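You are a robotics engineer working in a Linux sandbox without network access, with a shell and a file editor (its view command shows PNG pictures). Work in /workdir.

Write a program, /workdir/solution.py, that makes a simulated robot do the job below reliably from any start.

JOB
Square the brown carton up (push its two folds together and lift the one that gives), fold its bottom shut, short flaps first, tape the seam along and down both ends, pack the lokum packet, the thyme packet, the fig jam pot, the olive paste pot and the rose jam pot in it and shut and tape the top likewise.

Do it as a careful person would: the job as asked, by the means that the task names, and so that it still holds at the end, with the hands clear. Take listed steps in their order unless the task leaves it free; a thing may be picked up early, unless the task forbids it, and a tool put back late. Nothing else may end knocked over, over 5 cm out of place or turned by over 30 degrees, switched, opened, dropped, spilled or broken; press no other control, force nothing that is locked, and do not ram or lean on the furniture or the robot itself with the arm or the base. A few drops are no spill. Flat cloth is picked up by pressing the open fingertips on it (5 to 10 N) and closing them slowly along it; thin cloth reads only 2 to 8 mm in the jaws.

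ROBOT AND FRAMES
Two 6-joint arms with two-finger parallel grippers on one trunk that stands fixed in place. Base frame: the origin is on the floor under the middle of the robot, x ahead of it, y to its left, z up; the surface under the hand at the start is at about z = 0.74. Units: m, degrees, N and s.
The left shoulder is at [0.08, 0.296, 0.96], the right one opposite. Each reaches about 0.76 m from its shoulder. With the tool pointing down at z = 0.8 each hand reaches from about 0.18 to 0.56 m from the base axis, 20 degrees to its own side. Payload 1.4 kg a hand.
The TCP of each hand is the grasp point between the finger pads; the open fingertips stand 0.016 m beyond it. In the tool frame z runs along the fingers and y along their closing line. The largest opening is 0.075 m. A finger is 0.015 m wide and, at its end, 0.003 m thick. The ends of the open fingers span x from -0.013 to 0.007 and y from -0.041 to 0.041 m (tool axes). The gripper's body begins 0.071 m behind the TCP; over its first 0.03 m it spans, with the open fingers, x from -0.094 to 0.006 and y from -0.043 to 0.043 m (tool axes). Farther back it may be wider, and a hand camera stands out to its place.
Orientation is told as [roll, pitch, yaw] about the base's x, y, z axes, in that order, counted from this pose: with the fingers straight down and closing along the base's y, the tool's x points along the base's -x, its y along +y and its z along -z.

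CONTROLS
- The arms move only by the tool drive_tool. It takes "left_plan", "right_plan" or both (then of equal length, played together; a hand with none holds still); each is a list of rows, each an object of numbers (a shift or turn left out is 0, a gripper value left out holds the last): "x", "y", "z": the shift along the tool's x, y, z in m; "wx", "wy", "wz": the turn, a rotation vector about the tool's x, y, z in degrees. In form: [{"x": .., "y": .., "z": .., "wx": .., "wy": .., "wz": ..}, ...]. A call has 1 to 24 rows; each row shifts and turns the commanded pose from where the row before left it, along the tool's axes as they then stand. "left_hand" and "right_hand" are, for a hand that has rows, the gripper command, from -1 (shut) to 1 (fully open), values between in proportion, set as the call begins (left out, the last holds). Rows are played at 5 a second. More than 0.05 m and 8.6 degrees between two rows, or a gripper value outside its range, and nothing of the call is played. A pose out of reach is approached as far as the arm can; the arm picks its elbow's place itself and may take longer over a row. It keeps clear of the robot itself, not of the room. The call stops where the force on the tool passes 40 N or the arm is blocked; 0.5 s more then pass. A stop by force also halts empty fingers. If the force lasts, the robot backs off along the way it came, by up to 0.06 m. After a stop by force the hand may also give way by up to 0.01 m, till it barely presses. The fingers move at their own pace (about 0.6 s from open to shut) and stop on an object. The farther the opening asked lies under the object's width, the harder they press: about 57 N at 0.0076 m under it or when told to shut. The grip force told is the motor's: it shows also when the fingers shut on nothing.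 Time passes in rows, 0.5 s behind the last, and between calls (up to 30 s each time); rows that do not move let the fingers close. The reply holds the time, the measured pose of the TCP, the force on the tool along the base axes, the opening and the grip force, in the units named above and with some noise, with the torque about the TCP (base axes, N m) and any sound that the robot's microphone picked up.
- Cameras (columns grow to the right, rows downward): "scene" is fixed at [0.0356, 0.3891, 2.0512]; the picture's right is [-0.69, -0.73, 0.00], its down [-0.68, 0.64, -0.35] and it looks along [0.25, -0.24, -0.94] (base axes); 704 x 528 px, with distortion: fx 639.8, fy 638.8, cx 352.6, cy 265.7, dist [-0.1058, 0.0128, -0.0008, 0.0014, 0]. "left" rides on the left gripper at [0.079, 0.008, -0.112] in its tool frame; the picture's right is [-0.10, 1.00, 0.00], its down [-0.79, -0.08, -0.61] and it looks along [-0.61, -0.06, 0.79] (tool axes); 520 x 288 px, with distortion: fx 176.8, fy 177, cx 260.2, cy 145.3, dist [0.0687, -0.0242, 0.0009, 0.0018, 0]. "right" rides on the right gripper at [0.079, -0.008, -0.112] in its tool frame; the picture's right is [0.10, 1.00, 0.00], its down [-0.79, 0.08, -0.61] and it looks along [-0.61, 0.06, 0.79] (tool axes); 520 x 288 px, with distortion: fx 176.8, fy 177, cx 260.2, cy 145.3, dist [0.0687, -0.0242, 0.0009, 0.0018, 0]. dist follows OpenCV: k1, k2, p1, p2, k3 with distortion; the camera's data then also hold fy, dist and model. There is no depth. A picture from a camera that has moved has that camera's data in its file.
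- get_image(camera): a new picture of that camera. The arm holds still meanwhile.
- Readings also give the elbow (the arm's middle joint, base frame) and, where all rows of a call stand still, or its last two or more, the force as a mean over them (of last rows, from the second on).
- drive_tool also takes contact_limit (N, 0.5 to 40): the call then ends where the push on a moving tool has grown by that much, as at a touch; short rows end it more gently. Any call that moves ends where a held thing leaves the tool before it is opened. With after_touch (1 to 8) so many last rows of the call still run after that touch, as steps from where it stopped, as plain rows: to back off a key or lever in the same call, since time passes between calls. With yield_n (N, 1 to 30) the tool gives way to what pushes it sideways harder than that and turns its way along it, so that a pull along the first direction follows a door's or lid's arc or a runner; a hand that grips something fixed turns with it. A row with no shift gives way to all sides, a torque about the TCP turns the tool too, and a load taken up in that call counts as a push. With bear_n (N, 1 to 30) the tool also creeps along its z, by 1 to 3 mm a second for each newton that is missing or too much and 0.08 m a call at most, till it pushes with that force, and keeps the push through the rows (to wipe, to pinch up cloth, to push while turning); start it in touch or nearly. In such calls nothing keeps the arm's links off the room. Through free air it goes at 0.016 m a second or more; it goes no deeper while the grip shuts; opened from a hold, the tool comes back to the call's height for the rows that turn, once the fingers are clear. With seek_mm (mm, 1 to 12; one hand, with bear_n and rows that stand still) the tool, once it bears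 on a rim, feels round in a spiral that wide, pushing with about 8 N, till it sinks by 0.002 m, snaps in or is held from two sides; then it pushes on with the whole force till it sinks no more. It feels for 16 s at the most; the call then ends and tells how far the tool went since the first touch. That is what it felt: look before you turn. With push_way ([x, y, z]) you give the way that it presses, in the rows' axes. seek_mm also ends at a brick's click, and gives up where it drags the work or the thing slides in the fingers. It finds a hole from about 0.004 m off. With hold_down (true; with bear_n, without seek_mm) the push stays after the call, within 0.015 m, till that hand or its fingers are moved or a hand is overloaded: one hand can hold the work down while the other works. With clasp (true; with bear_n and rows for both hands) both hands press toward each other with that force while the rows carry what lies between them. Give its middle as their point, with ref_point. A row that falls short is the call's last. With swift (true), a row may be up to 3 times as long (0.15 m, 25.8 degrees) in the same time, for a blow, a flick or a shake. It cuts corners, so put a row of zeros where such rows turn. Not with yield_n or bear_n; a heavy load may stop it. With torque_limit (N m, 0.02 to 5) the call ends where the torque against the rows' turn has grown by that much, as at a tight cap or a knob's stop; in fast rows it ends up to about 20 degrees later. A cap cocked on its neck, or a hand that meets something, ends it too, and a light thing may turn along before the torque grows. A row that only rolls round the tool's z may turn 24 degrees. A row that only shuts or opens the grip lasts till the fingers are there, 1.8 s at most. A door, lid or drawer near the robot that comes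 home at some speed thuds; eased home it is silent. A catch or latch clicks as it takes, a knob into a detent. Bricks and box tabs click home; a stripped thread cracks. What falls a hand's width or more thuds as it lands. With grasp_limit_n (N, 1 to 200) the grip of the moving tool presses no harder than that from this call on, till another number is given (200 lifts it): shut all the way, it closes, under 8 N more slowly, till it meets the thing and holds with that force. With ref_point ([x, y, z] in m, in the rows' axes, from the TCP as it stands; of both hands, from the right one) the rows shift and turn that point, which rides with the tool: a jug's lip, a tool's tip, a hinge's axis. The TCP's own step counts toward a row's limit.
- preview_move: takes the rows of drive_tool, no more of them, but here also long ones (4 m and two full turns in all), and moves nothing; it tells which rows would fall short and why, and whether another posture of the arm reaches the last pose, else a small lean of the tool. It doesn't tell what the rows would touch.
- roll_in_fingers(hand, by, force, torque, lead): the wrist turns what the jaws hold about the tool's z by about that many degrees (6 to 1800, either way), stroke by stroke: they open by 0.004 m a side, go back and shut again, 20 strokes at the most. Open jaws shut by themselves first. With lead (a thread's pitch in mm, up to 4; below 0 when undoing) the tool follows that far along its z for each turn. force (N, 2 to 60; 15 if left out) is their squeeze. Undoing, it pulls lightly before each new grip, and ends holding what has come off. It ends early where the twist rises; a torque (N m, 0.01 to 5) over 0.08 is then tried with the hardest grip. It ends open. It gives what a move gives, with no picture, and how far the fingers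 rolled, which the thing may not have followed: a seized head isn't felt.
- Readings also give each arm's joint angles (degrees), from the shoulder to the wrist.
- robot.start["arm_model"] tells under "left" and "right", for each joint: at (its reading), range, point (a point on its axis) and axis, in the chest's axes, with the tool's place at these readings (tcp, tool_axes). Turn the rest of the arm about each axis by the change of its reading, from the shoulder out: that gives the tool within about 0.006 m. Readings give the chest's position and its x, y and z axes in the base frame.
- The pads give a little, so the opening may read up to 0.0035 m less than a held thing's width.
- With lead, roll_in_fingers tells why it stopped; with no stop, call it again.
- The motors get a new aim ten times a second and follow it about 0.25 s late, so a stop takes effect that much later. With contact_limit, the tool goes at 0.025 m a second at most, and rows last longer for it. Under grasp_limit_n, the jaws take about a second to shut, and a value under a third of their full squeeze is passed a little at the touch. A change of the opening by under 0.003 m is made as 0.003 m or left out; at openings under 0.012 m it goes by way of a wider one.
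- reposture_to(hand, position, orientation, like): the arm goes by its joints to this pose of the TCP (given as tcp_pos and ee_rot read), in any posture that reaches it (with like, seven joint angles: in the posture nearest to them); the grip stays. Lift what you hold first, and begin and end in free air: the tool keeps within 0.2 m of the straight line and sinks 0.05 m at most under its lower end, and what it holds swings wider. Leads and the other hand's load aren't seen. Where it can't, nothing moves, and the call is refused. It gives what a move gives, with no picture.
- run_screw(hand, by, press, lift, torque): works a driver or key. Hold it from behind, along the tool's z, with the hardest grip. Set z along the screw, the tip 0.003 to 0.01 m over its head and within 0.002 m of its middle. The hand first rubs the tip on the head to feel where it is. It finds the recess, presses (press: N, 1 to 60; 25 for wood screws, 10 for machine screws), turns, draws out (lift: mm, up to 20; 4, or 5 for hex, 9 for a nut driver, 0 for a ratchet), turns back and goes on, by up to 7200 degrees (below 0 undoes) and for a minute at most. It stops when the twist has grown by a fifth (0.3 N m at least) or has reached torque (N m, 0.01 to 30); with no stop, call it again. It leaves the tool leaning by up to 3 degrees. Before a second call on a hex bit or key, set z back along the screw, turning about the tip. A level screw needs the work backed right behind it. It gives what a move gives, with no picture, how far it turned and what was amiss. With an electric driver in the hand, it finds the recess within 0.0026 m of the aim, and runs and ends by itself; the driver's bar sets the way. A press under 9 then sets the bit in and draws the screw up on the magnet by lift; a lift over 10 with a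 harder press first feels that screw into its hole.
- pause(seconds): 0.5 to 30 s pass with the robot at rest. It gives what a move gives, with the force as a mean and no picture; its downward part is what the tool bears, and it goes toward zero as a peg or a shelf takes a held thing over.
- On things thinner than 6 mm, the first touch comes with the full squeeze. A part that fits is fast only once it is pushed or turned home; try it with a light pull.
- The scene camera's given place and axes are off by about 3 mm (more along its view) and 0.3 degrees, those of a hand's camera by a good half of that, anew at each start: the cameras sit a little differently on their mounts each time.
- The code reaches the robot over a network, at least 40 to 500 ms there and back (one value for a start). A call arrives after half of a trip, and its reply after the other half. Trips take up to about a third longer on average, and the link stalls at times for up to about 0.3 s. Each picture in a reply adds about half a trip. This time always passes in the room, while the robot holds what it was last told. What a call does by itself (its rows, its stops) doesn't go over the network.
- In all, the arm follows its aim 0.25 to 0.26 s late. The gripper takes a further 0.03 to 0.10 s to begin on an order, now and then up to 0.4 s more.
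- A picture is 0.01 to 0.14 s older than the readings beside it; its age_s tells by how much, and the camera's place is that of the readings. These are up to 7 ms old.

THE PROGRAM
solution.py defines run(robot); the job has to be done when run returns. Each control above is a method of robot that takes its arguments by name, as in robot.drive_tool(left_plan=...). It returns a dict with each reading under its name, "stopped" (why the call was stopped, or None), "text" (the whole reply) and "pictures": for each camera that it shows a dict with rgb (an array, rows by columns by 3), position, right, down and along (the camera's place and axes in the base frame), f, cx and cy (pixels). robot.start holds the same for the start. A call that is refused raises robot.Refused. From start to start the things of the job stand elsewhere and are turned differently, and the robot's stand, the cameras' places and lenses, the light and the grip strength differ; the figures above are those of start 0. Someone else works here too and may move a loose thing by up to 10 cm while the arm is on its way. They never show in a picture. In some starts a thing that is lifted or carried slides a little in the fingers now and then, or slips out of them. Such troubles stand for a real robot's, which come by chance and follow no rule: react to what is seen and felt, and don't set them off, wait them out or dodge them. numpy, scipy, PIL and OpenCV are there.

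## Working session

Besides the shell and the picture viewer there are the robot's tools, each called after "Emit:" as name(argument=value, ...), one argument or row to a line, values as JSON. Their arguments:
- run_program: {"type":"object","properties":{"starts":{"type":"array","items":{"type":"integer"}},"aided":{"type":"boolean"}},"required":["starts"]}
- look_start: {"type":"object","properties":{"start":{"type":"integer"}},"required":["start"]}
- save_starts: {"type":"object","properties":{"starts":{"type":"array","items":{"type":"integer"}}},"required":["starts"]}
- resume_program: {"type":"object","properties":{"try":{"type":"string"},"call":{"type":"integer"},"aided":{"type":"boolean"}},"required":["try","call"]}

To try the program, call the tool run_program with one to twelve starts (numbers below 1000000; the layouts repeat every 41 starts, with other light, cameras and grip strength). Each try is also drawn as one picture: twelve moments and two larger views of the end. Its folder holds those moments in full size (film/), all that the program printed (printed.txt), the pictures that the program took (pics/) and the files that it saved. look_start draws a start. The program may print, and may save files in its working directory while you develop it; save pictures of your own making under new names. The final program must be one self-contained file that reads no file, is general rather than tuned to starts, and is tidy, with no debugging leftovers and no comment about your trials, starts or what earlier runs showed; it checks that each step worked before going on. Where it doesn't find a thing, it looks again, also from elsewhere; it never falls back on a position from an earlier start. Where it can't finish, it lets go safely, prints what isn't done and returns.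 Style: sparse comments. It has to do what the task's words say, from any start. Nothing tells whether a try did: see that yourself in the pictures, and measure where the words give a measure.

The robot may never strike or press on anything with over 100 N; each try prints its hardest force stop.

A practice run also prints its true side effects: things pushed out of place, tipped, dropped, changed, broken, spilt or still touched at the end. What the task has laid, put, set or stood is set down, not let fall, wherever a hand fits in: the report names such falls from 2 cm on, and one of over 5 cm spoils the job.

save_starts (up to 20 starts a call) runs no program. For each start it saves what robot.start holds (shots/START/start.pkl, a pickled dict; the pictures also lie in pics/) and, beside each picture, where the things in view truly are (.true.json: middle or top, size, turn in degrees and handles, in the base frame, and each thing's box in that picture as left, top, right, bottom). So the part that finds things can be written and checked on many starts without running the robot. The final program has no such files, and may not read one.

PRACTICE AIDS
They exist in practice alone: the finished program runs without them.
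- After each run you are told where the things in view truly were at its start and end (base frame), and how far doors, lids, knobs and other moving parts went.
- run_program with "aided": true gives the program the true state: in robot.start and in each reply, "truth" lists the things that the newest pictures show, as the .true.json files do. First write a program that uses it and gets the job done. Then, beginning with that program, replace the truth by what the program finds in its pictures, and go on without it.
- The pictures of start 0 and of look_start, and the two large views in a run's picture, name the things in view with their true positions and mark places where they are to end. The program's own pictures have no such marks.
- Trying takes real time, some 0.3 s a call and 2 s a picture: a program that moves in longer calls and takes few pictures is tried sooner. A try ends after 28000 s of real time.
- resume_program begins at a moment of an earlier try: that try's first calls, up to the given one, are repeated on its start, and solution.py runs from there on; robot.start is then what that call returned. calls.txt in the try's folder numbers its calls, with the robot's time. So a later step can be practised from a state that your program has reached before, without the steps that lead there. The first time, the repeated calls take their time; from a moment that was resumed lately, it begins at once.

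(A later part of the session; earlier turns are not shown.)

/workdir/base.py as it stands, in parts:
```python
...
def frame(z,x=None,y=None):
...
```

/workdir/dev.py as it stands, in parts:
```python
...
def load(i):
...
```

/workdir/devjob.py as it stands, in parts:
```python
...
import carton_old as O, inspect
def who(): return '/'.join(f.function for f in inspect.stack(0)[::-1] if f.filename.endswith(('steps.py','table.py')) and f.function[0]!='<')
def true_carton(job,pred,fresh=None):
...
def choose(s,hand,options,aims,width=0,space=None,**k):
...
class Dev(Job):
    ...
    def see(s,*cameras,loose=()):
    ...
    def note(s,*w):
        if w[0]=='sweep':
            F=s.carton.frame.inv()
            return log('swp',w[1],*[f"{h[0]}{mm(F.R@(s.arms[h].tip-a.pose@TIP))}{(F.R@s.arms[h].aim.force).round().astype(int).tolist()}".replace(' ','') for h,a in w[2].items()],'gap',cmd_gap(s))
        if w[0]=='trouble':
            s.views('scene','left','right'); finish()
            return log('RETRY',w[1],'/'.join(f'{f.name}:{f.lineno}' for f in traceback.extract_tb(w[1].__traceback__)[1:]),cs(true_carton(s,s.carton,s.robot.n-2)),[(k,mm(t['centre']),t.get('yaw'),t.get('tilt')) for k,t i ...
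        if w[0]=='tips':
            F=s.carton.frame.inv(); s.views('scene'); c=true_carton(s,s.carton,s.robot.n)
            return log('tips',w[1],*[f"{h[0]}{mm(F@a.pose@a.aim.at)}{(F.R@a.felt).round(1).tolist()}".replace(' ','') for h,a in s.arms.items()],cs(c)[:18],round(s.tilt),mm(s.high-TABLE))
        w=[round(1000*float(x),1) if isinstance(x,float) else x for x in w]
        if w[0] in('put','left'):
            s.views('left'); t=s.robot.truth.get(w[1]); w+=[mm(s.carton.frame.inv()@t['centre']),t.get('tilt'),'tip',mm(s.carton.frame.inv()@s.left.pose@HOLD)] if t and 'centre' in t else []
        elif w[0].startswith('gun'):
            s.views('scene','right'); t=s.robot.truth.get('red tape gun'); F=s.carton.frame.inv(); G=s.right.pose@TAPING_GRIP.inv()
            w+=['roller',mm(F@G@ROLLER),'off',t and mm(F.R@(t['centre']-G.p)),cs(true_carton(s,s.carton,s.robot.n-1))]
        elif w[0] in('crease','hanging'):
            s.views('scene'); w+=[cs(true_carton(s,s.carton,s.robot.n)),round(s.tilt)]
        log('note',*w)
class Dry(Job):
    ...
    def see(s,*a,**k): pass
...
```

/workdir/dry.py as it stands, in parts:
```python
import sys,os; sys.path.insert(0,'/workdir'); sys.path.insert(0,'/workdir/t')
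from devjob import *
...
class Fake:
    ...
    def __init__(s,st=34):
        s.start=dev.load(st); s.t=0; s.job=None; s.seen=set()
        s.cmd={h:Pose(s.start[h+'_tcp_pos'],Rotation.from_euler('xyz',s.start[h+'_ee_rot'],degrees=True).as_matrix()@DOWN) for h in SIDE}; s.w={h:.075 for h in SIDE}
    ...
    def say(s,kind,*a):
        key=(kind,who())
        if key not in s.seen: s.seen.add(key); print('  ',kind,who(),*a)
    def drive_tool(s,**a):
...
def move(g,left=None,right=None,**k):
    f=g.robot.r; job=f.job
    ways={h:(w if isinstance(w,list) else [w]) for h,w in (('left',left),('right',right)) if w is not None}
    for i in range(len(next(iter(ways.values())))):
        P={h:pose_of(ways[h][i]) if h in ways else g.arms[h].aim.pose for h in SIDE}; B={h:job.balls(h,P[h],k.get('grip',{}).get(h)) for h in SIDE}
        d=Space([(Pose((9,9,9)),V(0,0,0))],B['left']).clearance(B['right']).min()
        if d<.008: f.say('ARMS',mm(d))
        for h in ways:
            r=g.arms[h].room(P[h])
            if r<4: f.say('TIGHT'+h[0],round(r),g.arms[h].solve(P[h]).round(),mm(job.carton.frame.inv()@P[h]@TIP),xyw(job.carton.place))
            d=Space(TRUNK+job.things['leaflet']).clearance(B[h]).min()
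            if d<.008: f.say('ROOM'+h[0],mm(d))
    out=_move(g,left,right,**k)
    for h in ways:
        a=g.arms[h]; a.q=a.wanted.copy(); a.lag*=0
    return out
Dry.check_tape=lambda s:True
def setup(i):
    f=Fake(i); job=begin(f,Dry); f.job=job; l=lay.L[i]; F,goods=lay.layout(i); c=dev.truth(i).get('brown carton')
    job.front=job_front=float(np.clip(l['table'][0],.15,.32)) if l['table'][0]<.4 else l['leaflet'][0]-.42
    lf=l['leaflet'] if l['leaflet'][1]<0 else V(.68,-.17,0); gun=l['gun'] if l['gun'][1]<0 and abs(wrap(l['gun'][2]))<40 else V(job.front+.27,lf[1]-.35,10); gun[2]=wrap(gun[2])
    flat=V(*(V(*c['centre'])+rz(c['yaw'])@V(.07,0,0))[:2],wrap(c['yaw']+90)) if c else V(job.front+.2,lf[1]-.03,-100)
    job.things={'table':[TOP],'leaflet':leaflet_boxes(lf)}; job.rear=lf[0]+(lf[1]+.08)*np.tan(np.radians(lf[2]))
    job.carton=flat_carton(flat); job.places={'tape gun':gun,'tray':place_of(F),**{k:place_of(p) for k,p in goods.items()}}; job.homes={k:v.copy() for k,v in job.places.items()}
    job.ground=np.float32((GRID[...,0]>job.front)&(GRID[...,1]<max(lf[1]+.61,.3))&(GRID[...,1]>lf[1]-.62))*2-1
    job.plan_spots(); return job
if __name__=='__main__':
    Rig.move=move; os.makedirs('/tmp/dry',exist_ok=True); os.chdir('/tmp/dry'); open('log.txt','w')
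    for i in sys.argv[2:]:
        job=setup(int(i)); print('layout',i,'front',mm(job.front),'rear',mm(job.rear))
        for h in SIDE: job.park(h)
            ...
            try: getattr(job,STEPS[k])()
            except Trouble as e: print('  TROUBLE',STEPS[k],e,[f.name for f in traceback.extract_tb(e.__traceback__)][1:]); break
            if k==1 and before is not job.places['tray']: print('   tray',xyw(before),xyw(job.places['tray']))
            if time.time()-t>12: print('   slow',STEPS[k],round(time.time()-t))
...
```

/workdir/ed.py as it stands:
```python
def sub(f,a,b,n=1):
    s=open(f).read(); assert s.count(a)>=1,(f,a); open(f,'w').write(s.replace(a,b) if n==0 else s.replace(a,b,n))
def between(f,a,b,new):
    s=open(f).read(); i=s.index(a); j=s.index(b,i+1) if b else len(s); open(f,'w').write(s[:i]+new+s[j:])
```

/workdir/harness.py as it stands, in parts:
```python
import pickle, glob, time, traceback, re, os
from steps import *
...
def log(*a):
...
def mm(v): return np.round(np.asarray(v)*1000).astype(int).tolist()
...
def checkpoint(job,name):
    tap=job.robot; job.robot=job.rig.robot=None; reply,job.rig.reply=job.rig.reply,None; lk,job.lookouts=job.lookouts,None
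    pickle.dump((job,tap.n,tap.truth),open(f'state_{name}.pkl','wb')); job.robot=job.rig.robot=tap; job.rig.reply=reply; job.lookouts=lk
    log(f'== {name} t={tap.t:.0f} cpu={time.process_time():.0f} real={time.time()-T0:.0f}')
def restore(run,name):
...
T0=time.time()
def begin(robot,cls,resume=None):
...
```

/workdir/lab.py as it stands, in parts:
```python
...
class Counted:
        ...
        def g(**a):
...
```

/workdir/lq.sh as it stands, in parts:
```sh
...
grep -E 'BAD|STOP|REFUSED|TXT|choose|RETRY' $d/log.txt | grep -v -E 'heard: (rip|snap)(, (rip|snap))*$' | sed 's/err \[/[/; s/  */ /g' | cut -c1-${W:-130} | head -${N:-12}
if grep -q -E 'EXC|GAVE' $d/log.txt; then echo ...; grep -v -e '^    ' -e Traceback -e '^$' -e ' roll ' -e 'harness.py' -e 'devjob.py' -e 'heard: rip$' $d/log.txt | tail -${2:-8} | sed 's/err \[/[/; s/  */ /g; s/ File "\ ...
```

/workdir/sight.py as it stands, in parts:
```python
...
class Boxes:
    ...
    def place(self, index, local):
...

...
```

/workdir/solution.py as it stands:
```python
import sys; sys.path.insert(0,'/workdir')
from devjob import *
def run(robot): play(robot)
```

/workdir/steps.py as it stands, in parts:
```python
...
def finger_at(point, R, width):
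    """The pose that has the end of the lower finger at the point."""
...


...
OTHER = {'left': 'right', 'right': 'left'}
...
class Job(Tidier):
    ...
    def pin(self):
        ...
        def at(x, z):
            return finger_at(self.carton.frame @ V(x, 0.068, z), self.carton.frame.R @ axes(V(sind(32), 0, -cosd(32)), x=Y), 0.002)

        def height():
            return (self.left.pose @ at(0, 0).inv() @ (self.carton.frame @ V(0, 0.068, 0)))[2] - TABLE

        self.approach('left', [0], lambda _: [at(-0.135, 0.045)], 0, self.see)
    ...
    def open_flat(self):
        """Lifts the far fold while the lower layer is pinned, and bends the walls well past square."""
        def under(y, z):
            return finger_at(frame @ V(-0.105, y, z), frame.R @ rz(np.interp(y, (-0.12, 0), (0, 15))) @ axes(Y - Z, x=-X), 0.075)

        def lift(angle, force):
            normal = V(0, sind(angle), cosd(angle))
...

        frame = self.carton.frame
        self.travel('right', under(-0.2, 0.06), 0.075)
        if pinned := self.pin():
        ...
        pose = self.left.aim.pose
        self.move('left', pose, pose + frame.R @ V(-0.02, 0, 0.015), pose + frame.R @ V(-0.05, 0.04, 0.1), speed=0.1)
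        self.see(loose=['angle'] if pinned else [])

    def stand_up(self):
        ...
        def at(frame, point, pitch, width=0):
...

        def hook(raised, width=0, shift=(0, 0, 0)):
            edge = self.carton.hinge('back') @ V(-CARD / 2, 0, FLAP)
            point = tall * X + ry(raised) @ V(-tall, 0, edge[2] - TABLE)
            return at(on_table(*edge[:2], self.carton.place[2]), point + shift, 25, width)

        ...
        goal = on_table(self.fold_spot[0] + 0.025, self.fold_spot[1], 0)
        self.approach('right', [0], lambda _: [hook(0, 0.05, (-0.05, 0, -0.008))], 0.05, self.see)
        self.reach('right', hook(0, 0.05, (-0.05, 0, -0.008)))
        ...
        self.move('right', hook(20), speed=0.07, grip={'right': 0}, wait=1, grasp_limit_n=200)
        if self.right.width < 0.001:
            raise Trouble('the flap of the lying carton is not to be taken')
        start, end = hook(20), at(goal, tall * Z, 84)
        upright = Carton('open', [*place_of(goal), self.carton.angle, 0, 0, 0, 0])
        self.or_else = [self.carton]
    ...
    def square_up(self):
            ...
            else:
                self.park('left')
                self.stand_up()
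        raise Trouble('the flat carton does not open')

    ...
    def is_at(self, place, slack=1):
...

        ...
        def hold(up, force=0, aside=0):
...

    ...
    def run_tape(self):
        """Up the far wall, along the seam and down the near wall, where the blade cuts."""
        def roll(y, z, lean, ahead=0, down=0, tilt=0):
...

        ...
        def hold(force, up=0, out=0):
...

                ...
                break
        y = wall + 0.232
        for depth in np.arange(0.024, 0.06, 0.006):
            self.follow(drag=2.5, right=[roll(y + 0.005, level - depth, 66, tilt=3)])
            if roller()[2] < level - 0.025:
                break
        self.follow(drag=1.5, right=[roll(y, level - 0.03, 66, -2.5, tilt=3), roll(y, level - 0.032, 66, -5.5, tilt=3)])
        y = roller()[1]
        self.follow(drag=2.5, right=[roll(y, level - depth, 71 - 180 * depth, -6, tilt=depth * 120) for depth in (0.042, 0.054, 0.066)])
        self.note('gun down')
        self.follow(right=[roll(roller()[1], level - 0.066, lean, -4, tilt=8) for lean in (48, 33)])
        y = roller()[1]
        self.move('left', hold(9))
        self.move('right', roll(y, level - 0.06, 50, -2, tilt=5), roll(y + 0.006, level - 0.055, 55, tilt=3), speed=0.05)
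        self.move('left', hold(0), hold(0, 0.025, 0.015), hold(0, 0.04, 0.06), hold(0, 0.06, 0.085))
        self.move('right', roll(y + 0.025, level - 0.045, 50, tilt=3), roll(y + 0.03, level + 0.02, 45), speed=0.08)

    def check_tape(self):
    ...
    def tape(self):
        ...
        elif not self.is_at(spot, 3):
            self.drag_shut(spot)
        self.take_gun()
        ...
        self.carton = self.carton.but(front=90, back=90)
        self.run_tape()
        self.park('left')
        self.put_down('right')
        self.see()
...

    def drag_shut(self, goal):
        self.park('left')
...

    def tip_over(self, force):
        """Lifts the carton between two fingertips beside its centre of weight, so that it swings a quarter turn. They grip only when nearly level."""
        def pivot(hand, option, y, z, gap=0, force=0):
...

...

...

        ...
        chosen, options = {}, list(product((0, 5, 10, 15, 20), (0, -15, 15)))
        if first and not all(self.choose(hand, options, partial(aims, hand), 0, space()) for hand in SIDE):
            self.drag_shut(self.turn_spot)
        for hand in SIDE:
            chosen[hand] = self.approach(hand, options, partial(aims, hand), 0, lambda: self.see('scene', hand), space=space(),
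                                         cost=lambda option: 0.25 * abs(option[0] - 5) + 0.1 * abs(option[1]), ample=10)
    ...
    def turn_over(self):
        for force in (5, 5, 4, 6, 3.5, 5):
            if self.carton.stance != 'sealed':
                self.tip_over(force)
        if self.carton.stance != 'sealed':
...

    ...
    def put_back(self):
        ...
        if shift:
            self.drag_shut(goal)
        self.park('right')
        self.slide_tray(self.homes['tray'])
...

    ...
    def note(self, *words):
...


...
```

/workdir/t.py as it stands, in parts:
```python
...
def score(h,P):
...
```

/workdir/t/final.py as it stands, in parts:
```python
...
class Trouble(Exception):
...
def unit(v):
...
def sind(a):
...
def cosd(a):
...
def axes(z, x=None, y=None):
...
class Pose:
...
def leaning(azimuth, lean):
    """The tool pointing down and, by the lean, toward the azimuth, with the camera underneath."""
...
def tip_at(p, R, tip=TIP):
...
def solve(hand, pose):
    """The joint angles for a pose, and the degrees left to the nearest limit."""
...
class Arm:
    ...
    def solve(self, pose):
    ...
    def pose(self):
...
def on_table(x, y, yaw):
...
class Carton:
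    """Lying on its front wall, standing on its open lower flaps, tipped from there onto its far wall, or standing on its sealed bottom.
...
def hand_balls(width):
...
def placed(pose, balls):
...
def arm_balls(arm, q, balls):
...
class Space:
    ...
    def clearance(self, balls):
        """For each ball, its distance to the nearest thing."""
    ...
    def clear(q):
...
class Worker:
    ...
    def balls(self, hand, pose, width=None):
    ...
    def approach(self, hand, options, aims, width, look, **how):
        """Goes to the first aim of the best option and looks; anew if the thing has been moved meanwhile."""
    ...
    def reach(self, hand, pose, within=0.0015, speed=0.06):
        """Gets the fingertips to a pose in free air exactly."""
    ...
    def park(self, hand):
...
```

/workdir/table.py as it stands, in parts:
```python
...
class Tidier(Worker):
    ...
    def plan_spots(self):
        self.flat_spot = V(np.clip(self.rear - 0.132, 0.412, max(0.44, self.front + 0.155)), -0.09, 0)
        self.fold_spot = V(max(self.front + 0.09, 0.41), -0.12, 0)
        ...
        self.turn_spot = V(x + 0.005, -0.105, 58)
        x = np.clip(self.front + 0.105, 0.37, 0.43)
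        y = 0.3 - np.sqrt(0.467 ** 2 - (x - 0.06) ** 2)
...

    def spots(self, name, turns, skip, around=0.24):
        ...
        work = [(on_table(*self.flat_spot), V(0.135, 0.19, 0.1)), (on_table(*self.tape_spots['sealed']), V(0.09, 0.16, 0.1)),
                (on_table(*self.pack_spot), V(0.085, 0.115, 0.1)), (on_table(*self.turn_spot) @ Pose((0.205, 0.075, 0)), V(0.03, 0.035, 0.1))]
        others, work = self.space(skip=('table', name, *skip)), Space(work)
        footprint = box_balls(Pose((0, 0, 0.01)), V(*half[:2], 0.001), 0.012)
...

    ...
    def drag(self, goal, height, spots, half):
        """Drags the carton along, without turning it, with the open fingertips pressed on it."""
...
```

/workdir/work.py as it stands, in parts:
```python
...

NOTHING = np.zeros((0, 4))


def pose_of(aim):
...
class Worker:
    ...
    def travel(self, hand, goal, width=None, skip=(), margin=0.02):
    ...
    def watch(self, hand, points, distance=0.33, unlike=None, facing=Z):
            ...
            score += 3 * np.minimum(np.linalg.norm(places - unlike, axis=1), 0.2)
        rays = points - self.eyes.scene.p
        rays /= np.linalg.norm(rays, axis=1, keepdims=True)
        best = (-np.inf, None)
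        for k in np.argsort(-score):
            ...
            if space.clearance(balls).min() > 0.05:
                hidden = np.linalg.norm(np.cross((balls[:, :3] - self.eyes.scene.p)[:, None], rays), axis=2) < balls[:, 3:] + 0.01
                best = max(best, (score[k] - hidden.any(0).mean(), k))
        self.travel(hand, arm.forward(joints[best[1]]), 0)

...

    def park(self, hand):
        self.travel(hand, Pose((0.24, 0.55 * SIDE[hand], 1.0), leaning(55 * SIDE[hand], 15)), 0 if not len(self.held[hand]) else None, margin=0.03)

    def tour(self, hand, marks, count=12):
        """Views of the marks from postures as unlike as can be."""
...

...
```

```bash
cd /workdir; cat > t/e1.py <<'EOF'
import sys; sys.path.insert(0,'/workdir')
from ed import *
sub('dry.py',"def setup(i):\n","""def setup(i):
    if '_' in str(i):
        f=Fake(34); job=begin(f,Dry); f.job=job; old=restore(i,'0')[0]
        for k in 'front rear things carton places homes ground'.split(): setattr(job,k,getattr(old,k))
        job.eyes.scene=old.eyes.scene; job.plan_spots(); return job
    i=int(i)
""")
sub('dry.py',"job=setup(int(i));","job=setup(i);")
sub('dry.py',"""        key=(kind,who())
        if key not in s.seen: s.seen.add(key); print('  ',kind,who(),*a)""","""        key=(kind,who()); s.seen[key]=min(s.seen.get(key,(999,)),(a[0],*map(str,a[1:])))""")
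sub('dry.py',"s.seen=set()","s.seen={}")
sub('dry.py',"""            except Trouble as e: print(""","""            except Trouble as e: flush(job); print(""")
sub('dry.py',"""            if k==1 and before""","""            flush(job)
            if k==1 and before""")
sub('dry.py',"if __name__==","""def flush(job):
    for k,v in job.robot.r.seen.items(): print('  ',*k,*v)
    job.robot.r.seen.clear()
if __name__==""")
sub('dry.py',"""            d=Space(TRUNK+job.things['leaflet']).clearance(B[h]).min()
            if d<.008: f.say('ROOM'+h[0],mm(d))""","""            for nm,bx in (('TRUNK',TRUNK),('LEAF',job.things['leaflet'])):
                d=Space(bx).clearance(B[h])
                if d.min()<.006: f.say(nm+h[0],mm(d.min()),d.argmin(),mm(B[h][d.argmin(),:3]),mm(job.carton.frame.inv()@P[h]@TIP))""")
between('table.py',"        self.flat_spot = V(","        x = np.clip(self.front + 0.105","""        self.flat_spot = V(min(self.rear - 0.128, max(0.44, self.front + 0.155)), -0.09, 0)
        self.fold_spot = V(max(self.front + 0.09, 0.41), -0.12, 0)
        x = np.clip(self.rear - 0.13, 0.38, 0.422)
        y, *turns = (np.interp(x, (0.39, 0.422), ends) for ends in ((-0.05, -0.08), (46, 56), (37, 46)))
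        self.tape_spots = {'open': V(x, y, turns[0]), 'sealed': V(x, y, turns[1])}
        self.turn_spot = V(x + 0.003, -0.11, np.interp(x, (0.39, 0.422), (62, 58)))
""")
EOF
python t/e1.py; OMP_NUM_THREADS=1 python dry.py 123456789ab 074_start8 072_start4
```

```text
layout 074_start8 front 130 rear 521
   tray (382 198 20.0) (382 218 20.0)
   choose 0 [(20, -23, 14)] [ 85.   6. 155.  -5. 153. -25.]
   TRUNKl square_up/open_flat/pin -27 17 [160, -78, 896] [-135, 66, 2]
   TRUNKl square_up/open_flat -10 17 [164, -78, 913] [-131, 36, 19]
  TROUBLE square_up the right hand cannot get there ['square_up', 'stand_up', 'approach']
   time 92
layout 072_start4 front 170 rear 548
   TRUNKl square_up/open_flat/pin -3 17 [187, -65, 896] [-135, 66, 2]
   TRUNKr square_up/stand_up -1 16 [161, -66, 920] [-138, -40, 124]
   LEAFr tape/run_tape 1 27 [611, -213, 931] [18, -200, 294]
   TRUNKr tape/run_tape -8 17 [32, 17, 1047] [18, 289, 271]
   LEAFr tape/run_tape -9 27 [585, -245, 861] [18, -200, 224]
   TRUNKr tape/run_tape -7 18 [163, -3, 895] [24, 276, 168]
   time 964
```

```bash
cd /workdir; cat > t/e1.py <<'EOF'
import sys; sys.path.insert(0,'/workdir')
from ed import *
sub('steps.py',"""            return finger_at(self.carton.frame @ V(x, 0.068, z), self.carton.frame.R @ axes(V(sind(32), 0, -cosd(32)), x=Y), 0.002)

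        def height():
            return (self.left.pose @ at(0, 0).inv() @ (self.carton.frame @ V(0, 0.068, 0)))[2] - TABLE
""","""            point = self.carton.frame @ V(x, 0.068, z)
            slope = np.clip((point[0] - 0.188) / 0.185, 0.3, 0.53)
            return finger_at(point, self.carton.frame.R @ axes(V(slope, 0, -np.sqrt(1 - slope ** 2)), x=Y), 0.002)

        def height():
            return (self.left.pose @ finger_at(V(0, 0, 0), self.left.pose.R, 0.002).inv()).p[2] - TABLE
""")
sub('steps.py',"pose + frame.R @ V(-0.02, 0, 0.015), pose + frame.R @ V(-0.05, 0.04, 0.1)","pose + frame.R @ V(-0.012, 0, 0.02), pose + frame.R @ V(-0.05, 0.04, 0.1)")
sub('steps.py',"        def hook(raised, width=0, shift=(0, 0, 0)):","        def hook(pitch, raised=0, width=0.05, shift=(-0.05, 0, -0.008)):")
sub('steps.py',"point + shift, 25, width)","point + shift, pitch, width)")
between('steps.py',"        self.approach('right', [0], lambda _: [hook(0, 0.05","        if self.right.width < 0.001:","""        pitch = self.approach('right', range(25, 44, 3), lambda pitch: [hook(pitch)], 0.05, self.see, cost=float, ample=5)
        self.reach('right', hook(pitch))
        self.move('right', hook(pitch, shift=-0.008 * Z), speed=0.06)
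        self.move('right', hook(pitch, 3, 0.022, 0), hook(25, 12, 0.022, 0), speed=0.07, grip={'right': 0.022})
        self.move('right', start := hook(25, 20, 0, 0), speed=0.07, grip={'right': 0}, wait=1, grasp_limit_n=200)
""")
sub('steps.py',"        start, end = hook(20), at(goal, tall * Z, 84)\n","        end = at(goal, tall * Z, 84)\n")
sub('table.py',"V(min(self.rear - 0.128, max","V(min(self.rear - 0.125, max")
between('steps.py',"    def drag_shut(self, goal):","    def tip_over(self",'''    def nudge(self, goal):
        """Brings the shut carton to a place by pushes on its walls, off their middle to turn it."""
        def contact(wall, offset):
            return rz(wall) @ V(-CARD, 0, 0) + rz(wall) @ V(-1, offset, 0) * V(WIDE, LONG, 0) / 2

        def change(wall, offset, length):
            lever = np.cross(Z, contact(wall, offset)) / 0.085
            slide = length * np.linalg.solve(np.eye(3) + np.outer(lever, lever), rz(wall)[:, 0])
            return self.carton.frame.R @ slide + np.degrees(lever @ slide / 0.085) * Z

        def aims(wall, offset, length, option):
            point = contact(wall, offset) + (self.carton.rim - 0.018) * Z
            tool = rz(wall) @ ry(-option[0]) @ rz(option[1]) @ DOWN
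            return [self.carton.frame @ tip_at(point + rz(wall) @ V(x, 0, z), tool) for x, z in ((-0.022, 0.045), (-0.022, 0), (length - 0.004, 0))]

        def hands(wall, offset, length):
            return [hand for hand in SIDE if self.choose(hand, options, partial(aims, wall, offset, length), 0, space, ample=1)]

        options, space = [(lean, roll) for lean, rolls in ((15, (135, 180, 225)), (30, (90, 180, 270)), (55, (0, 90, 270))) for roll in rolls], self.space(skip=['carton'])
        pushes = list(product(range(0, 360, 90), (0, -0.4, 0.4, -0.8, 0.8), (0.008, 0.016, 0.028, 0.045)))
        for attempt in range(12):
            if self.is_at(goal, 1.1 + 0.1 * attempt):
                return
            changes = np.array([change(*push) for push in pushes])
            left = (goal - self.carton.place - changes) / V(0.01, 0.01, 2.5)
            then = np.linalg.norm(left[:, None] - changes / V(0.01, 0.01, 2.5), axis=2).min(1)
            ranked = [pushes[k] for k in np.argsort(np.minimum(np.linalg.norm(left, axis=1), then + 0.6) + 0.2 * np.linalg.norm(left, axis=1))]
            push, hand = next(((push, hand) for push in ranked[:30] for hand in hands(*push)), (None, None))
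            if push is None:
                break
            self.park(OTHER[hand])
            way = aims(*push, self.approach(hand, options, partial(aims, *push), 0, lambda: self.see('scene', hand), cost=lambda option: 0.1 * option[0]))
            self.reach(hand, way[1])
            self.move(hand, Aim(way[2], 0.6 * unit(way[2].p - way[1].p)), speed=0.04, wait=1)
            self.move(hand, *[pose + way[2].p - way[1].p - 0.02 * unit(way[2].p - way[1].p) for pose in way[1::-1]], speed=0.08)
            self.carton = self.carton.but(self.carton.place + change(*push))
            self.see('scene', hand)
        raise Trouble('the carton does not get to its place')

''')
sub('steps.py',"            self.drag_shut(spot)","            self.nudge(spot)")
sub('steps.py',"""for hand in SIDE):
            self.drag_shut(self.turn_spot)""","""for hand in SIDE):
            self.nudge(self.turn_spot)
            self.park('left')
            self.park('right')""")
sub('steps.py',"if first and not all(self.choose(hand, options, partial","if first and not all(self.choose(hand, options[:9], partial")
sub('steps.py',"""            self.drag_shut(goal)
""","""            self.park('left')
            self.drag(goal, self.carton.rim + CARD, [0.025 * self.carton.frame.R[1, :2]], (WIDE / 2, LONG / 2))
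""")
sub('harness.py',"real={time.time()-T0:.0f}')","real={time.time()-T0:.0f} rss={resource.getrusage(0).ru_maxrss//1024}')")
sub('harness.py',"import pickle,","import resource, pickle,")
EOF
python t/e1.py; OMP_NUM_THREADS=1 python dry.py 123456789ab 074_start8 072_start4 074_start3
cat > t/q10.py <<'EOF'
import sys; sys.path.insert(0,'/workdir'); sys.path.insert(0,'/workdir/t')
from dry import *
pts=np.array([[x,y,TABLE+z] for x in (.3,.41,.52) for y in (-.22,-.08,.06) for z in (0,.15)])
for i in range(40):
    c=V(*dev.load(i)['pictures']['scene']['position']); rays=pts-c; rays/=np.linalg.norm(rays,axis=1,keepdims=True); out=[]
    for h in SIDE:
        o=[]
        for az,r,z in ((55,.308,1.0),(75,.29,1.0),(95,.27,1.0),(40,.36,.9)):
            a=Arm(h); P=Pose(V(.06,.3*SIDE[h],z)+r*rz(az*SIDE[h])[:,0],leaning(az*SIDE[h],15)); b=arm_balls(a,a.solve(P),hand_balls(0))
            o.append(round(100*(np.linalg.norm(np.cross((b[:,:3]-c)[:,None],rays),axis=2)<b[:,3:]+.02).any(0).mean()))
        out.append(o)
    if out[0][0]+out[1][0]>5: print(i,mm(c),out)
EOF
python t/q10.py
```

```text
layout 074_start8 front 130 rear 521
   tray (382 198 20.0) (382 218 20.0)
   TRUNKl square_up/open_flat/pin 6 17 [194, -77, 903] [-111, 66, 3]
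   TRUNKl square_up/open_flat 6 17 [194, -77, 903] [-111, 36, 3]
   TRUNKr square_up/stand_up -3 5 [169, -49, 879] [-136, -40, 114]
   TRUNKr tape/run_tape -12 42 [31, 25, 1064] [18, 289, 270]
   ARMS tape/run_tape -6
   LEAFr tape/run_tape 6 27 [535, -240, 861] [18, -200, 224]
   ARMS tape/run_tape -23
   TRUNKr tape/run_tape -18 18 [151, 50, 890] [24, 271, 163]
   time 1043
layout 072_start4 front 170 rear 548
   TRUNKl square_up/open_flat/pin 1 17 [192, -65, 897] [-135, 66, 2]
   TRUNKr square_up/stand_up 0 16 [164, -66, 920] [-138, -40, 124]
   LEAFr tape/run_tape 1 27 [611, -213, 931] [18, -200, 294]
   TRUNKr tape/run_tape -8 17 [32, 17, 1047] [18, 289, 271]
   LEAFr tape/run_tape -9 27 [585, -245, 861] [18, -200, 224]
   TRUNKr tape/run_tape -7 18 [163, -3, 895] [24, 276, 168]
   time 997
layout 074_start3 front 310 rear 730
   tray (598 170 164.0) (518 210 164.0)
   TRUNKr tape/run_tape -5 17 [35, 3, 1045] [18, 289, 268]
   TIGHTl turn_over/tip_over/nudge 3 [29. 50. 43. 88. 75. 87.] [96, 80, 200] (450 -123 58.3)
  TROUBLE turn_over the carton does not get to its place ['turn_over', 'tip_over', 'nudge']
   time 653
4 [150, -582, 1479] [[0, 0, 0, 0], [22, 0, 0, 50]]
6 [80, -600, 1537] [[0, 0, 0, 0], [50, 6, 0, 50]]
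8 [102, -717, 1391] [[0, 0, 0, 0], [100, 72, 0, 83]]
12 [66, -751, 1369] [[0, 0, 0, 0], [83, 94, 0, 72]]
18 [56, -1340, 1870] [[0, 0, 0, 0], [61, 6, 0, 72]]
20 [229, -745, 1410] [[0, 0, 0, 0], [67, 0, 0, 83]]
21 [173, -790, 1444] [[0, 0, 0, 0], [89, 0, 0, 94]]
29 [-448, -783, 2133] [[0, 0, 0, 0], [44, 33, 33, 39]]
30 [-57, -676, 1419] [[0, 0, 0, 0], [78, 100, 83, 72]]
32 [244, -847, 1474] [[0, 0, 0, 0], [44, 0, 0, 78]]
33 [14, -687, 1977] [[0, 0, 0, 0], [6, 0, 0, 17]]
38 [-66, -704, 1341] [[0, 0, 0, 0], [44, 89, 100, 56]]
```

```bash
cd /workdir; cat > t/q11.py <<'EOF'
import sys; sys.path.insert(0,'/workdir'); sys.path.insert(0,'/workdir/t')
from dry import *
import dry
def move(g,left=None,right=None,**k):
    job=g.robot.r.job; out=dry.move(g,left,right,**k)
    if 'run_tape' in who():
        B={h:job.balls(h,g.arms[h].aim.pose) for h in SIDE}; d=Space([(Pose((9,9,9)),V(0,0,0))],B['left']).clearance(B['right']); F=job.carton.frame.inv(); t=Space(TRUNK).clearance(B['right'])
        if min(d.min(),t.min())<.006: print('L' if left else 'R',mm(F@job.right.aim.pose@TAPING_GRIP.inv()@ROLLER),mm(F@job.left.aim.pose@TIP),'arms',mm(d.min()),d.argmin(),np.linalg.norm(B['left'][:,:3]-B['right'][d.argmin(),:3],axis=1).argmin(),'trunk',mm(t.min()),t.argmin())
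    return out
Rig.move=move; os.chdir('/tmp/dry'); job=setup(sys.argv[1])
for h in SIDE: job.park(h)
for st in ('open','sealed'):
    job.carton=Carton(st,[*job.tape_spots[st],90,45,90,53,90]); print(st,xyw(job.carton.place)); job.tape()
EOF
OMP_NUM_THREADS=1 python t/q11.py 074_start8
```

```text
open (391 -51 46.3)
R [0, 102, 160] [0, -25, 176] arms 14 20 21 trunk 5 43
R [0, 110, 160] [0, -25, 176] arms 10 20 20 trunk 0 43
R [0, 118, 160] [0, -25, 176] arms 4 20 20 trunk -4 43
R [0, 126, 160] [0, -25, 176] arms -1 20 20 trunk -7 43
R [0, 134, 160] [0, -25, 176] arms -6 20 20 trunk -12 42
R [0, 119, 136] [0, -25, 176] arms -5 20 20 trunk 0 42
R [0, 119, 130] [0, -25, 176] arms -4 20 20 trunk 0 42
R [0, 114, 130] [0, -25, 176] arms 0 20 20 trunk 3 42
R [0, 114, 128] [0, -25, 176] arms 0 20 20 trunk 3 42
R [0, 114, 118] [0, -25, 176] arms 3 20 20 trunk 10 42
sealed (391 -51 37.3)
R [0, 110, 89] [0, -25, 107] arms 3 20 20 trunk 9 18
R [0, 118, 89] [0, -25, 107] arms -2 20 20 trunk 9 18
R [0, 126, 89] [0, -25, 107] arms -7 20 20 trunk 9 18
R [0, 134, 89] [0, -25, 107] arms -12 11 20 trunk 9 18
R [0, 119, 65] [0, -25, 107] arms 8 15 20 trunk -10 18
R [0, 119, 59] [0, -25, 107] arms 12 15 20 trunk -16 18
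R [0, 114, 59] [0, -25, 107] arms 15 15 20 trunk -16 18
R [0, 114, 57] [0, -25, 107] arms 17 15 20 trunk -18 18
R [0, 114, 47] [0, -25, 107] arms 18 15 20 trunk -16 18
R [0, 114, 35] [0, -25, 107] arms 23 15 20 trunk -12 18
R [0, 114, 23] [0, -25, 107] arms 20 44 20 trunk -9 12
R [0, 120, 34] [0, -25, 107] arms 30 15 20 trunk -14 18
L [0, 120, 34] [85, -25, 167] arms 13 20 20 trunk -14 18
R [0, 144, 109] [85, -25, 167] arms -23 20 21 trunk 35 40
```

```bash
cd /workdir; cat > t/e1.py <<'EOF'
import sys; sys.path.insert(0,'/workdir')
from ed import *
sub('table.py',"((-0.05, -0.08), (46, 56), (37, 46))","((-0.045, -0.08), (46, 56), (34, 45))")
sub('steps.py',"""hold(0, 0.06, 0.085))
        self.move('right', roll(y + 0.025""","""hold(0, 0.06, 0.085))
        self.park('left')
        self.move('right', roll(y + 0.025""")
sub('steps.py',"""        self.run_tape()
        self.park('left')
""","""        self.run_tape()
""")
between('work.py',"    def park(self, hand):","    def tour(self",'''    def hidden(self, balls, points):
        """The share of the points that the balls hide from the scene camera."""
        rays = (points - self.eyes.scene.p) / np.linalg.norm(points - self.eyes.scene.p, axis=1, keepdims=True)
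        return (np.linalg.norm(np.cross((balls[:, :3] - self.eyes.scene.p)[:, None], rays), axis=2) < balls[:, 3:] + 0.015).any(0).mean()

    def park(self, hand):
        """Takes the hand aside, where the arm hides the work least."""
        swings = SIDE[hand] * V(55, 75, 95, 115)
        poses = [Pose(self.arms[hand].foot + rz(swing) @ V(0.3, 0, 0.04), leaning(swing, 15)) for swing in swings]
        costs = [self.hidden(self.balls(hand, pose, 0), BENCH) for pose in poses] + 0.003 * abs(swings)
        self.travel(hand, poses[np.argmin(costs)], None if hand in self.taken else 0, margin=0.03)

''')
sub('work.py',"""        rays = points - self.eyes.scene.p
        rays /= np.linalg.norm(rays, axis=1, keepdims=True)
""","")
sub('work.py',"""                hidden = np.linalg.norm(np.cross((balls[:, :3] - self.eyes.scene.p)[:, None], rays), axis=2) < balls[:, 3:] + 0.01
                best = max(best, (score[k] - hidden.any(0).mean(), k))""","""                best = max(best, (score[k] - self.hidden(balls, points), k))""")
sub('work.py',"NOTHING = np.zeros((0, 4))\n","NOTHING = np.zeros((0, 4))\nBENCH = np.array(list(product((0.3, 0.41, 0.52), (-0.22, -0.08, 0.06), (TABLE, TABLE + 0.15))))\n")
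sub('steps.py',"            self.carton = self.carton.but(self.carton.place + change(*push))\n","            self.carton = self.carton.but(self.carton.place + change(*push))\n            self.note('nudge', hand, push, self.carton.place.round(3))\n")
EOF
python t/e1.py; cat > t/q12.py <<'EOF'
import sys; sys.path.insert(0,'/workdir'); sys.path.insert(0,'/workdir/t')
from dry import *
import dry
Rig.move=dry.move; os.chdir('/tmp/dry'); Dry.note=lambda s,*w: w[0]=='nudge' and print(*w)
for run in sys.argv[1:]:
    job=setup(run); job.places={}
    for h in SIDE: job.park(h)
    for d in ((0,0,0),(-.06,.05,15)):
        job.carton=Carton('open',[*job.tape_spots['open']+d,90,90,90,90,90]); print(xyw(job.carton.place),xyw(job.turn_spot)); t=time.time()
        try: job.nudge(job.turn_spot)
        except Trouble as e: print(e)
        flush(job); print(round(time.time()-t))
EOF
OMP_NUM_THREADS=1 python t/q12.py 074_start8 074_start3; OMP_NUM_THREADS=1 python dry.py 123456789ab 074_start8
```

```text
(391 -46 46.3) (394 -110 61.9)
nudge left (180, -0.8, 0.045) [ 0.38  -0.077 57.123]
nudge left (180, -0.8, 0.028) [ 0.377 -0.097 63.868]
nudge left (270, 0.4, 0.016) [ 0.39  -0.106 62.497]
0
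(331 4 61.3) (394 -110 61.9)
nudge left (270, 0.4, 0.045) [ 0.365 -0.023 57.426]
nudge left (180, -0.4, 0.045) [ 0.352 -0.061 64.675]
nudge left (270, 0.4, 0.045) [ 0.388 -0.086 60.819]
nudge left (180, -0.4, 0.016) [ 0.384 -0.1   63.396]
0
(422 -80 56.0) (425 -110 58.0)
nudge left (270, -0.4, 0.016) [ 0.436 -0.087 57.371]
nudge left (180, -0.8, 0.016) [ 0.435 -0.098 61.225]
nudge left (180, -0.4, 0.008) [ 0.433 -0.105 62.514]
nudge left (270, 0.8, 0.028) [ 0.45  -0.123 58.251]
nudge left (180, -0.8, 0.008) [ 0.449 -0.129 60.178]
nudge right (0, 0.8, 0.008) [ 0.454 -0.125 58.251]
nudge left (270, 0, 0.008) [ 0.461 -0.13  58.251]
nudge left (270, 0.4, 0.008) [ 0.467 -0.135 57.565]
nudge right (0, -0.8, 0.008) [ 0.468 -0.129 59.493]
nudge left (270, 0.8, 0.008) [ 0.472 -0.134 58.275]
nudge right (0, -0.8, 0.008) [ 0.473 -0.128 60.202]
nudge left (270, 0.8, 0.008) [ 0.478 -0.134 58.984]
the carton does not get to its place
   TIGHTl nudge 3 [29. 50. 43. 88. 75. 87.] [96, 80, 200] (450 -123 58.3)
2
(362 -30 71.0) (425 -110 58.0)
nudge left (270, 0.8, 0.045) [ 0.394 -0.054 64.148]
nudge left (270, 0.4, 0.045) [ 0.43  -0.079 60.292]
nudge left (270, 0.8, 0.016) [ 0.44  -0.09  57.856]
nudge left (180, -0.8, 0.016) [ 0.438 -0.101 61.71 ]
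nudge right (0, 0, 0.008) [ 0.442 -0.094 61.71 ]
nudge left (180, -0.8, 0.008) [ 0.442 -0.1   63.638]
nudge right (0, -0.8, 0.008) [ 0.442 -0.094 65.565]
nudge right (0, 0, 0.016) [ 0.448 -0.08  65.565]
nudge left (180, -0.8, 0.016) [ 0.448 -0.092 69.419]
nudge right (0, 0.4, 0.008) [ 0.453 -0.085 68.131]
nudge left (180, -0.4, 0.008) [ 0.451 -0.093 69.419]
nudge right (0, 0, 0.008) [ 0.454 -0.085 69.419]
the carton does not get to its place
1
layout 074_start8 front 130 rear 521
   tray (382 198 20.0) (382 218 20.0)
   TRUNKl square_up/open_flat/pin 6 17 [194, -77, 903] [-111, 66, 3]
   TRUNKl square_up/open_flat 6 17 [194, -77, 903] [-111, 36, 3]
   TRUNKr square_up/stand_up -3 5 [169, -49, 879] [-136, -40, 114]
   TRUNKr tape/run_tape -12 42 [31, 30, 1064] [18, 289, 270]
   ARMS tape/run_tape -10
   ARMS tape/run_tape -25
   TRUNKr tape/run_tape -16 18 [154, 71, 891] [24, 276, 164]
   TIGHTl tape/run_tape -3 [ 25.  66.  24.  91.  38. -91.] [85, -25, 167] (391 -46 34.3)
   time 1059
```

```bash
cd /workdir; cat > t/e1.py <<'EOF'
import sys; sys.path.insert(0,'/workdir')
from ed import *
sub('steps.py',"hold(0, 0.04, 0.06), hold(0, 0.06, 0.085))","hold(0, 0.04, 0.05))")
sub('steps.py',"""            point = contact(wall, offset) + (self.carton.rim - 0.018) * Z
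            tool = rz(wall) @ ry(-option[0]) @ rz(option[1]) @ DOWN
            return [self.carton.frame @ tip_at(point + rz(wall) @ V(x, 0, z), tool) for x, z in ((-0.022, 0.045), (-0.022, 0), (length - 0.004, 0))]
""","""            spot = self.carton.frame @ Pose(contact(wall, offset) + (self.carton.rim - 0.018) * Z, rz(wall))
            return [spot @ tip_at(V(x, 0, z), tool(*option)) for x, z in ((-0.022, 0.045), (-0.022, 0), (length - 0.005, 0))]

        def tool(azimuth, lean, roll):
            return leaning(azimuth, lean) @ rz(roll)
""")
between('steps.py',"        options, space = [(lean, roll)","        pushes = list(","""        edge, space = Space([(Pose((0.1, 0, -0.08)), V(0.1, 0.2, 0.1))]), self.space(skip=['carton'])
        options = [option for option in product((0, -40, 40, -75, 75), (10, 25, 40), range(0, 360, 45))
                   if edge.clearance(placed(tip_at(-0.005 * X, tool(*option)), hand_balls(0))).min() > -0.008]
""")
sub('steps.py',"cost=lambda option: 0.1 * option[0]))","cost=lambda option: 0.1 * abs(option[0])))")
EOF
python t/e1.py; OMP_NUM_THREADS=1 python t/q12.py 074_start8 074_start3; OMP_NUM_THREADS=1 python t/q11.py 074_start8 | tail -14
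```

```text
(391 -46 46.3) (394 -110 61.9)
nudge left (180, -0.4, 0.045) [ 0.37  -0.081 53.531]
nudge left (270, -0.4, 0.028) [ 0.394 -0.094 55.93 ]
nudge left (180, -0.8, 0.028) [ 0.391 -0.114 62.676]
0
(331 4 61.3) (394 -110 61.9)
nudge left (270, 0.4, 0.045) [ 0.365 -0.023 57.426]
nudge left (180, -0.4, 0.045) [ 0.352 -0.061 64.675]
nudge left (270, 0.4, 0.045) [ 0.388 -0.086 60.819]
nudge left (180, -0.4, 0.016) [ 0.384 -0.1   63.396]
0
(422 -80 56.0) (425 -110 58.0)
nudge left (180, -0.4, 0.028) [ 0.413 -0.104 60.51 ]
nudge left (270, 0.8, 0.016) [ 0.423 -0.114 58.074]
0
(362 -30 71.0) (425 -110 58.0)
nudge left (270, 0.8, 0.045) [ 0.394 -0.054 64.148]
nudge left (270, 0.4, 0.045) [ 0.43  -0.079 60.292]
nudge left (180, 0, 0.028) [ 0.416 -0.104 60.292]
0
R [0, 110, 88] [0, -25, 107] arms -6 15 20 trunk 9 18
R [0, 118, 88] [0, -25, 107] arms -13 15 20 trunk 8 18
R [0, 126, 88] [0, -25, 107] arms -19 15 20 trunk 8 18
R [0, 134, 88] [0, -25, 107] arms -25 15 20 trunk 8 18
R [0, 119, 64] [0, -25, 107] arms -4 15 20 trunk -11 18
R [0, 119, 58] [0, -25, 107] arms 0 15 20 trunk -16 18
R [0, 114, 58] [0, -25, 107] arms 4 15 20 trunk -15 18
R [0, 114, 56] [0, -25, 107] arms 5 15 20 trunk -16 18
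R [0, 114, 46] [0, -25, 107] arms 5 44 20 trunk -11 18
R [0, 114, 34] [0, -25, 107] arms 1 44 20 trunk -7 18
R [0, 114, 22] [0, -25, 107] arms -3 44 20 trunk -2 18
R [0, 120, 33] [0, -25, 107] arms 16 44 20 trunk -9 18
L [0, 120, 33] [50, -25, 147] arms 15 15 20 trunk -9 18
L [0, 120, 33] [209, 581, 245] arms 75 44 20 trunk -9 18
```

```bash
cd /workdir; cat > t/e1.py <<'EOF'
import sys; sys.path.insert(0,'/workdir')
from ed import *
sub('table.py',"((-0.045, -0.08), (46, 56), (34, 45))","((-0.065, -0.08), (47, 56), (37, 45))")
sub('steps.py',"""        y = wall + 0.232
""","""        y, tilt = wall + 0.232, np.interp(frame.p[0], (0.39, 0.42), (10, 4))
""")
sub('steps.py',"66, tilt=3)])","66, tilt=tilt)])")
sub('steps.py',"66, -2.5, tilt=3), roll(y, level - 0.032, 66, -5.5, tilt=3)])","66, -2.5, tilt=tilt), roll(y, level - 0.032, 66, -5.5, tilt=tilt)])")
sub('steps.py',"-6, tilt=depth * 120)","-6, tilt=tilt + 60 * depth)")
sub('steps.py',"lean, -4, tilt=8)","lean, -4, tilt=tilt + 4)")
sub('steps.py',"50, -2, tilt=5), roll(y + 0.006, level - 0.055, 55, tilt=3)","50, -2, tilt=tilt + 1), roll(y + 0.006, level - 0.055, 55, tilt=tilt)")
sub('steps.py',"level - 0.045, 50, tilt=3)","level - 0.045, 50, tilt=tilt)")
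sub('steps.py',"    def tip_over(self, force):","    def tip_over(self, force, askew):")
sub('steps.py',"if first and not all(self.choose(hand, options[:9], partial(aims, hand), 0, space()) for hand in SIDE):","if first and not all(self.choose(hand, [option for option in options if option[0] <= askew], partial(aims, hand), 0, space()) for hand in SIDE):")
sub('steps.py',"""        for force in (5, 5, 4, 6, 3.5, 5):
            if self.carton.stance != 'sealed':
                self.tip_over(force)""","""        for attempt, force in enumerate((5, 5, 4, 6, 3.5, 5)):
            if self.carton.stance != 'sealed':
                self.tip_over(force, 5 if attempt else 15)""")
sub('devjob.py',"        if w[0]=='tips':","        if w[0]=='chosen': return log(*w)\n        if w[0]=='tips':")
sub('steps.py',"""        for hand in SIDE:
            self.reach(hand, pivot(hand""","""        self.note('chosen', chosen)
        for hand in SIDE:
            self.reach(hand, pivot(hand""")
EOF
python t/e1.py; OMP_NUM_THREADS=1 python t/q11.py 074_start8 | tail -22;  OMP_NUM_THREADS=1 python dry.py 123456789ab 074_start8 074_start14 074_start6
```

```text
R [0, 102, 161] [0, -25, 176] arms 24 20 21 trunk 4 43
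R [0, 110, 161] [0, -25, 176] arms 22 20 21 trunk -2 43
R [0, 118, 161] [0, -25, 176] arms 21 20 20 trunk -7 43
R [0, 126, 161] [0, -25, 176] arms 15 20 20 trunk -12 43
R [0, 134, 161] [0, -25, 176] arms 11 20 20 trunk -18 43
R [0, 119, 137] [0, -25, 176] arms 0 20 20 trunk 8 42
R [0, 119, 131] [0, -25, 176] arms 2 20 20 trunk 8 42
R [0, 114, 131] [0, -25, 176] arms 6 20 20 trunk 11 43
sealed (391 -65 37.2)
R [0, 118, 89] [0, -25, 107] arms 1 20 20 trunk 10 18
R [0, 126, 89] [0, -25, 107] arms -4 20 20 trunk 10 18
R [0, 134, 89] [0, -25, 107] arms -10 20 20 trunk 10 18
R [0, 119, 65] [0, -25, 107] arms 6 15 20 trunk 6 18
R [0, 119, 59] [0, -25, 107] arms 9 15 20 trunk 0 18
R [0, 114, 59] [0, -25, 107] arms 13 15 20 trunk 1 18
R [0, 114, 57] [0, -25, 107] arms 14 15 20 trunk -1 18
R [0, 114, 47] [0, -25, 107] arms 8 44 20 trunk 3 18
R [0, 114, 35] [0, -25, 107] arms 7 44 20 trunk 2 18
R [0, 114, 23] [0, -25, 107] arms 6 44 20 trunk 3 12
R [0, 120, 34] [0, -25, 107] arms 22 44 20 trunk 3 18
L [0, 120, 34] [50, -25, 147] arms 28 14 20 trunk 3 18
L [0, 120, 34] [250, 585, 245] arms 87 44 20 trunk 3 18
layout 074_start8 front 130 rear 521
   tray (382 198 20.0) (382 218 20.0)
   TRUNKl square_up/open_flat/pin 6 17 [194, -77, 903] [-111, 66, 3]
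   TRUNKl square_up/open_flat 6 17 [194, -77, 903] [-111, 36, 3]
   TRUNKr square_up/stand_up -3 5 [169, -49, 879] [-136, -40, 114]
   TRUNKr tape/run_tape -18 43 [25, 40, 1056] [18, 289, 271]
   ARMS tape/run_tape 0
   TIGHTl turn_over/tip_over 2 [  18.   43.   99.   49.   12. -117.] [98, 58, 106] (384 -96 59.5)
   LEAFr tape/run_tape 5 27 [535, -255, 861] [18, -200, 224]
   ARMS tape/run_tape -10
   TRUNKr tape/run_tape -1 18 [161, 43, 905] [36, 271, 160]
   time 1043
layout 074_start14 front 318 rear 755
   tray (538 6 88.0) (518 206 163.0)
   TRUNKr tape/run_tape -5 17 [35, 3, 1045] [18, 289, 268]
   choose (15, 15) [(10, -5, 18), (11, 18, 18), (11, 22, 8), (10, -5, 18)] [ 18.  43.  99.  31.  12. -98.]
  TROUBLE turn_over the left hand cannot get there ['turn_over', 'tip_over', 'approach']
   time 555
layout 074_start6 front 166 rear 557
   tray (526 238 56.0) (526 237 11.0)
   TRUNKr square_up/stand_up 3 16 [172, -80, 920] [-138, -40, 124]
   LEAFr tape/run_tape 2 27 [619, -213, 931] [18, -200, 294]
   TRUNKr tape/run_tape -5 17 [35, 3, 1045] [18, 289, 268]
   LEAFr tape/run_tape -6 27 [590, -248, 861] [18, -200, 224]
   TRUNKr tape/run_tape -3 12 [150, 95, 905] [26, 271, 165]
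   time 1030
```

```bash
cd /workdir; cat > t/e1.py <<'EOF'
import sys; sys.path.insert(0,'/workdir')
from ed import *
sub('table.py',"""                (on_table(*self.pack_spot), V(0.085, 0.115, 0.1)), (on_table(*self.turn_spot) @ Pose((0.205, 0.075, 0)), V(0.03, 0.035, 0.1))]
""","""                (on_table(*self.pack_spot), V(0.085, 0.115, 0.1))]
        work += [(on_table(*spot) @ Pose((0.2, 0.085, 0)), V(0.035, 0.045, 0.1)) for spot in (self.tape_spots['open'], self.turn_spot)]
""")
EOF
python t/e1.py; (OMP_NUM_THREADS=1 python dry.py 1 $(seq 0 19) > t/o1.txt &  OMP_NUM_THREADS=1 python dry.py 1 $(seq 20 39) 074_start14 074_start8 074_start6 074_start0 074_start2 > t/o2.txt; wait); cat t/o1.txt t/o2.txt | grep -v time | sed 's/front.*//' | tr -s ' ' | tr '\n' ' ' | sed 's/layout/\n/g'
```

```text
 0   tray (421 308 68.0) (422 308 53.0) 
 1   tray (439 165 -13.0) (440 265 -13.0) 
 2   tray (625 160 -142.0) (605 241 -97.0) 
 3   tray (604 168 162.0) (524 248 162.0) 
 4  
 5   tray (589 325 45.0) (589 325 -45.0) 
 6   tray (530 240 -124.0) (550 279 -124.0) 
 7  
 8   tray (386 196 19.0) (387 236 34.0) 
 9   tray (460 233 30.0) (441 273 30.0) 
 10   tray (616 188 38.0) (556 207 -37.0) 
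 11   tray (393 261 -46.0) (393 262 14.0) 
 12   tray (611 135 22.0) (551 235 -23.0) 
 13   tray (485 126 -75.0) (526 226 -30.0) 
 14   tray (530 5 88.0) (511 246 148.0) 
 15   tray (579 168 62.0) (559 228 -28.0) 
 16   tray (472 112 -94.0) (513 233 -34.0) 
 17   tray (617 292 1.0) (617 291 -89.0) 
 18   tray (487 205 -98.0) (507 246 -38.0) 
 19   tray (479 133 -124.0) (519 232 146.0) 
 20   tray (695 252 -161.0) (615 272 -86.0) 
 21   tray (540 149 163.0) (520 228 148.0) 
 22   tray (608 318 169.0) (587 298 -116.0) 
 23   tray (531 97 101.0) (512 238 146.0) 
 24   tray (600 216 -160.0) (599 256 -85.0) 
 25   tray (533 221 3.0) (533 241 -27.0) 
 26   tray (559 231 61.0) (558 231 -29.0) 
 27  
 28   tray (577 180 68.0) (557 240 -22.0) 
 29   tray (460 240 138.0) (480 260 153.0) 
 30   tray (559 209 -3.0) (559 208 -33.0) 
 31   tray (580 244 23.0) (580 244 -52.0) 
 32   tray (588 145 159.0) (528 245 159.0) 
 33   tray (532 131 -19.0) (553 210 -34.0) 
 34  
 35   tray (501 146 -56.0) (541 227 -41.0) 
 36   tray (603 278 1.0) (603 277 -74.0) 
 37  
 38  
 39   tray (491 260 6.0) (492 259 -9.0) 
 074_start14   TROUBLE clear_tray there is no room for the tray ['clear_tray'] 
 074_start8   tray (382 198 20.0) (362 238 20.0) 
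 074_start6   tray (526 238 56.0) (525 237 -19.0) 
 074_start0   tray (426 306 68.0) (427 306 53.0) 
 074_start2   tray (618 162 36.0) (598 242 96.0) 
```

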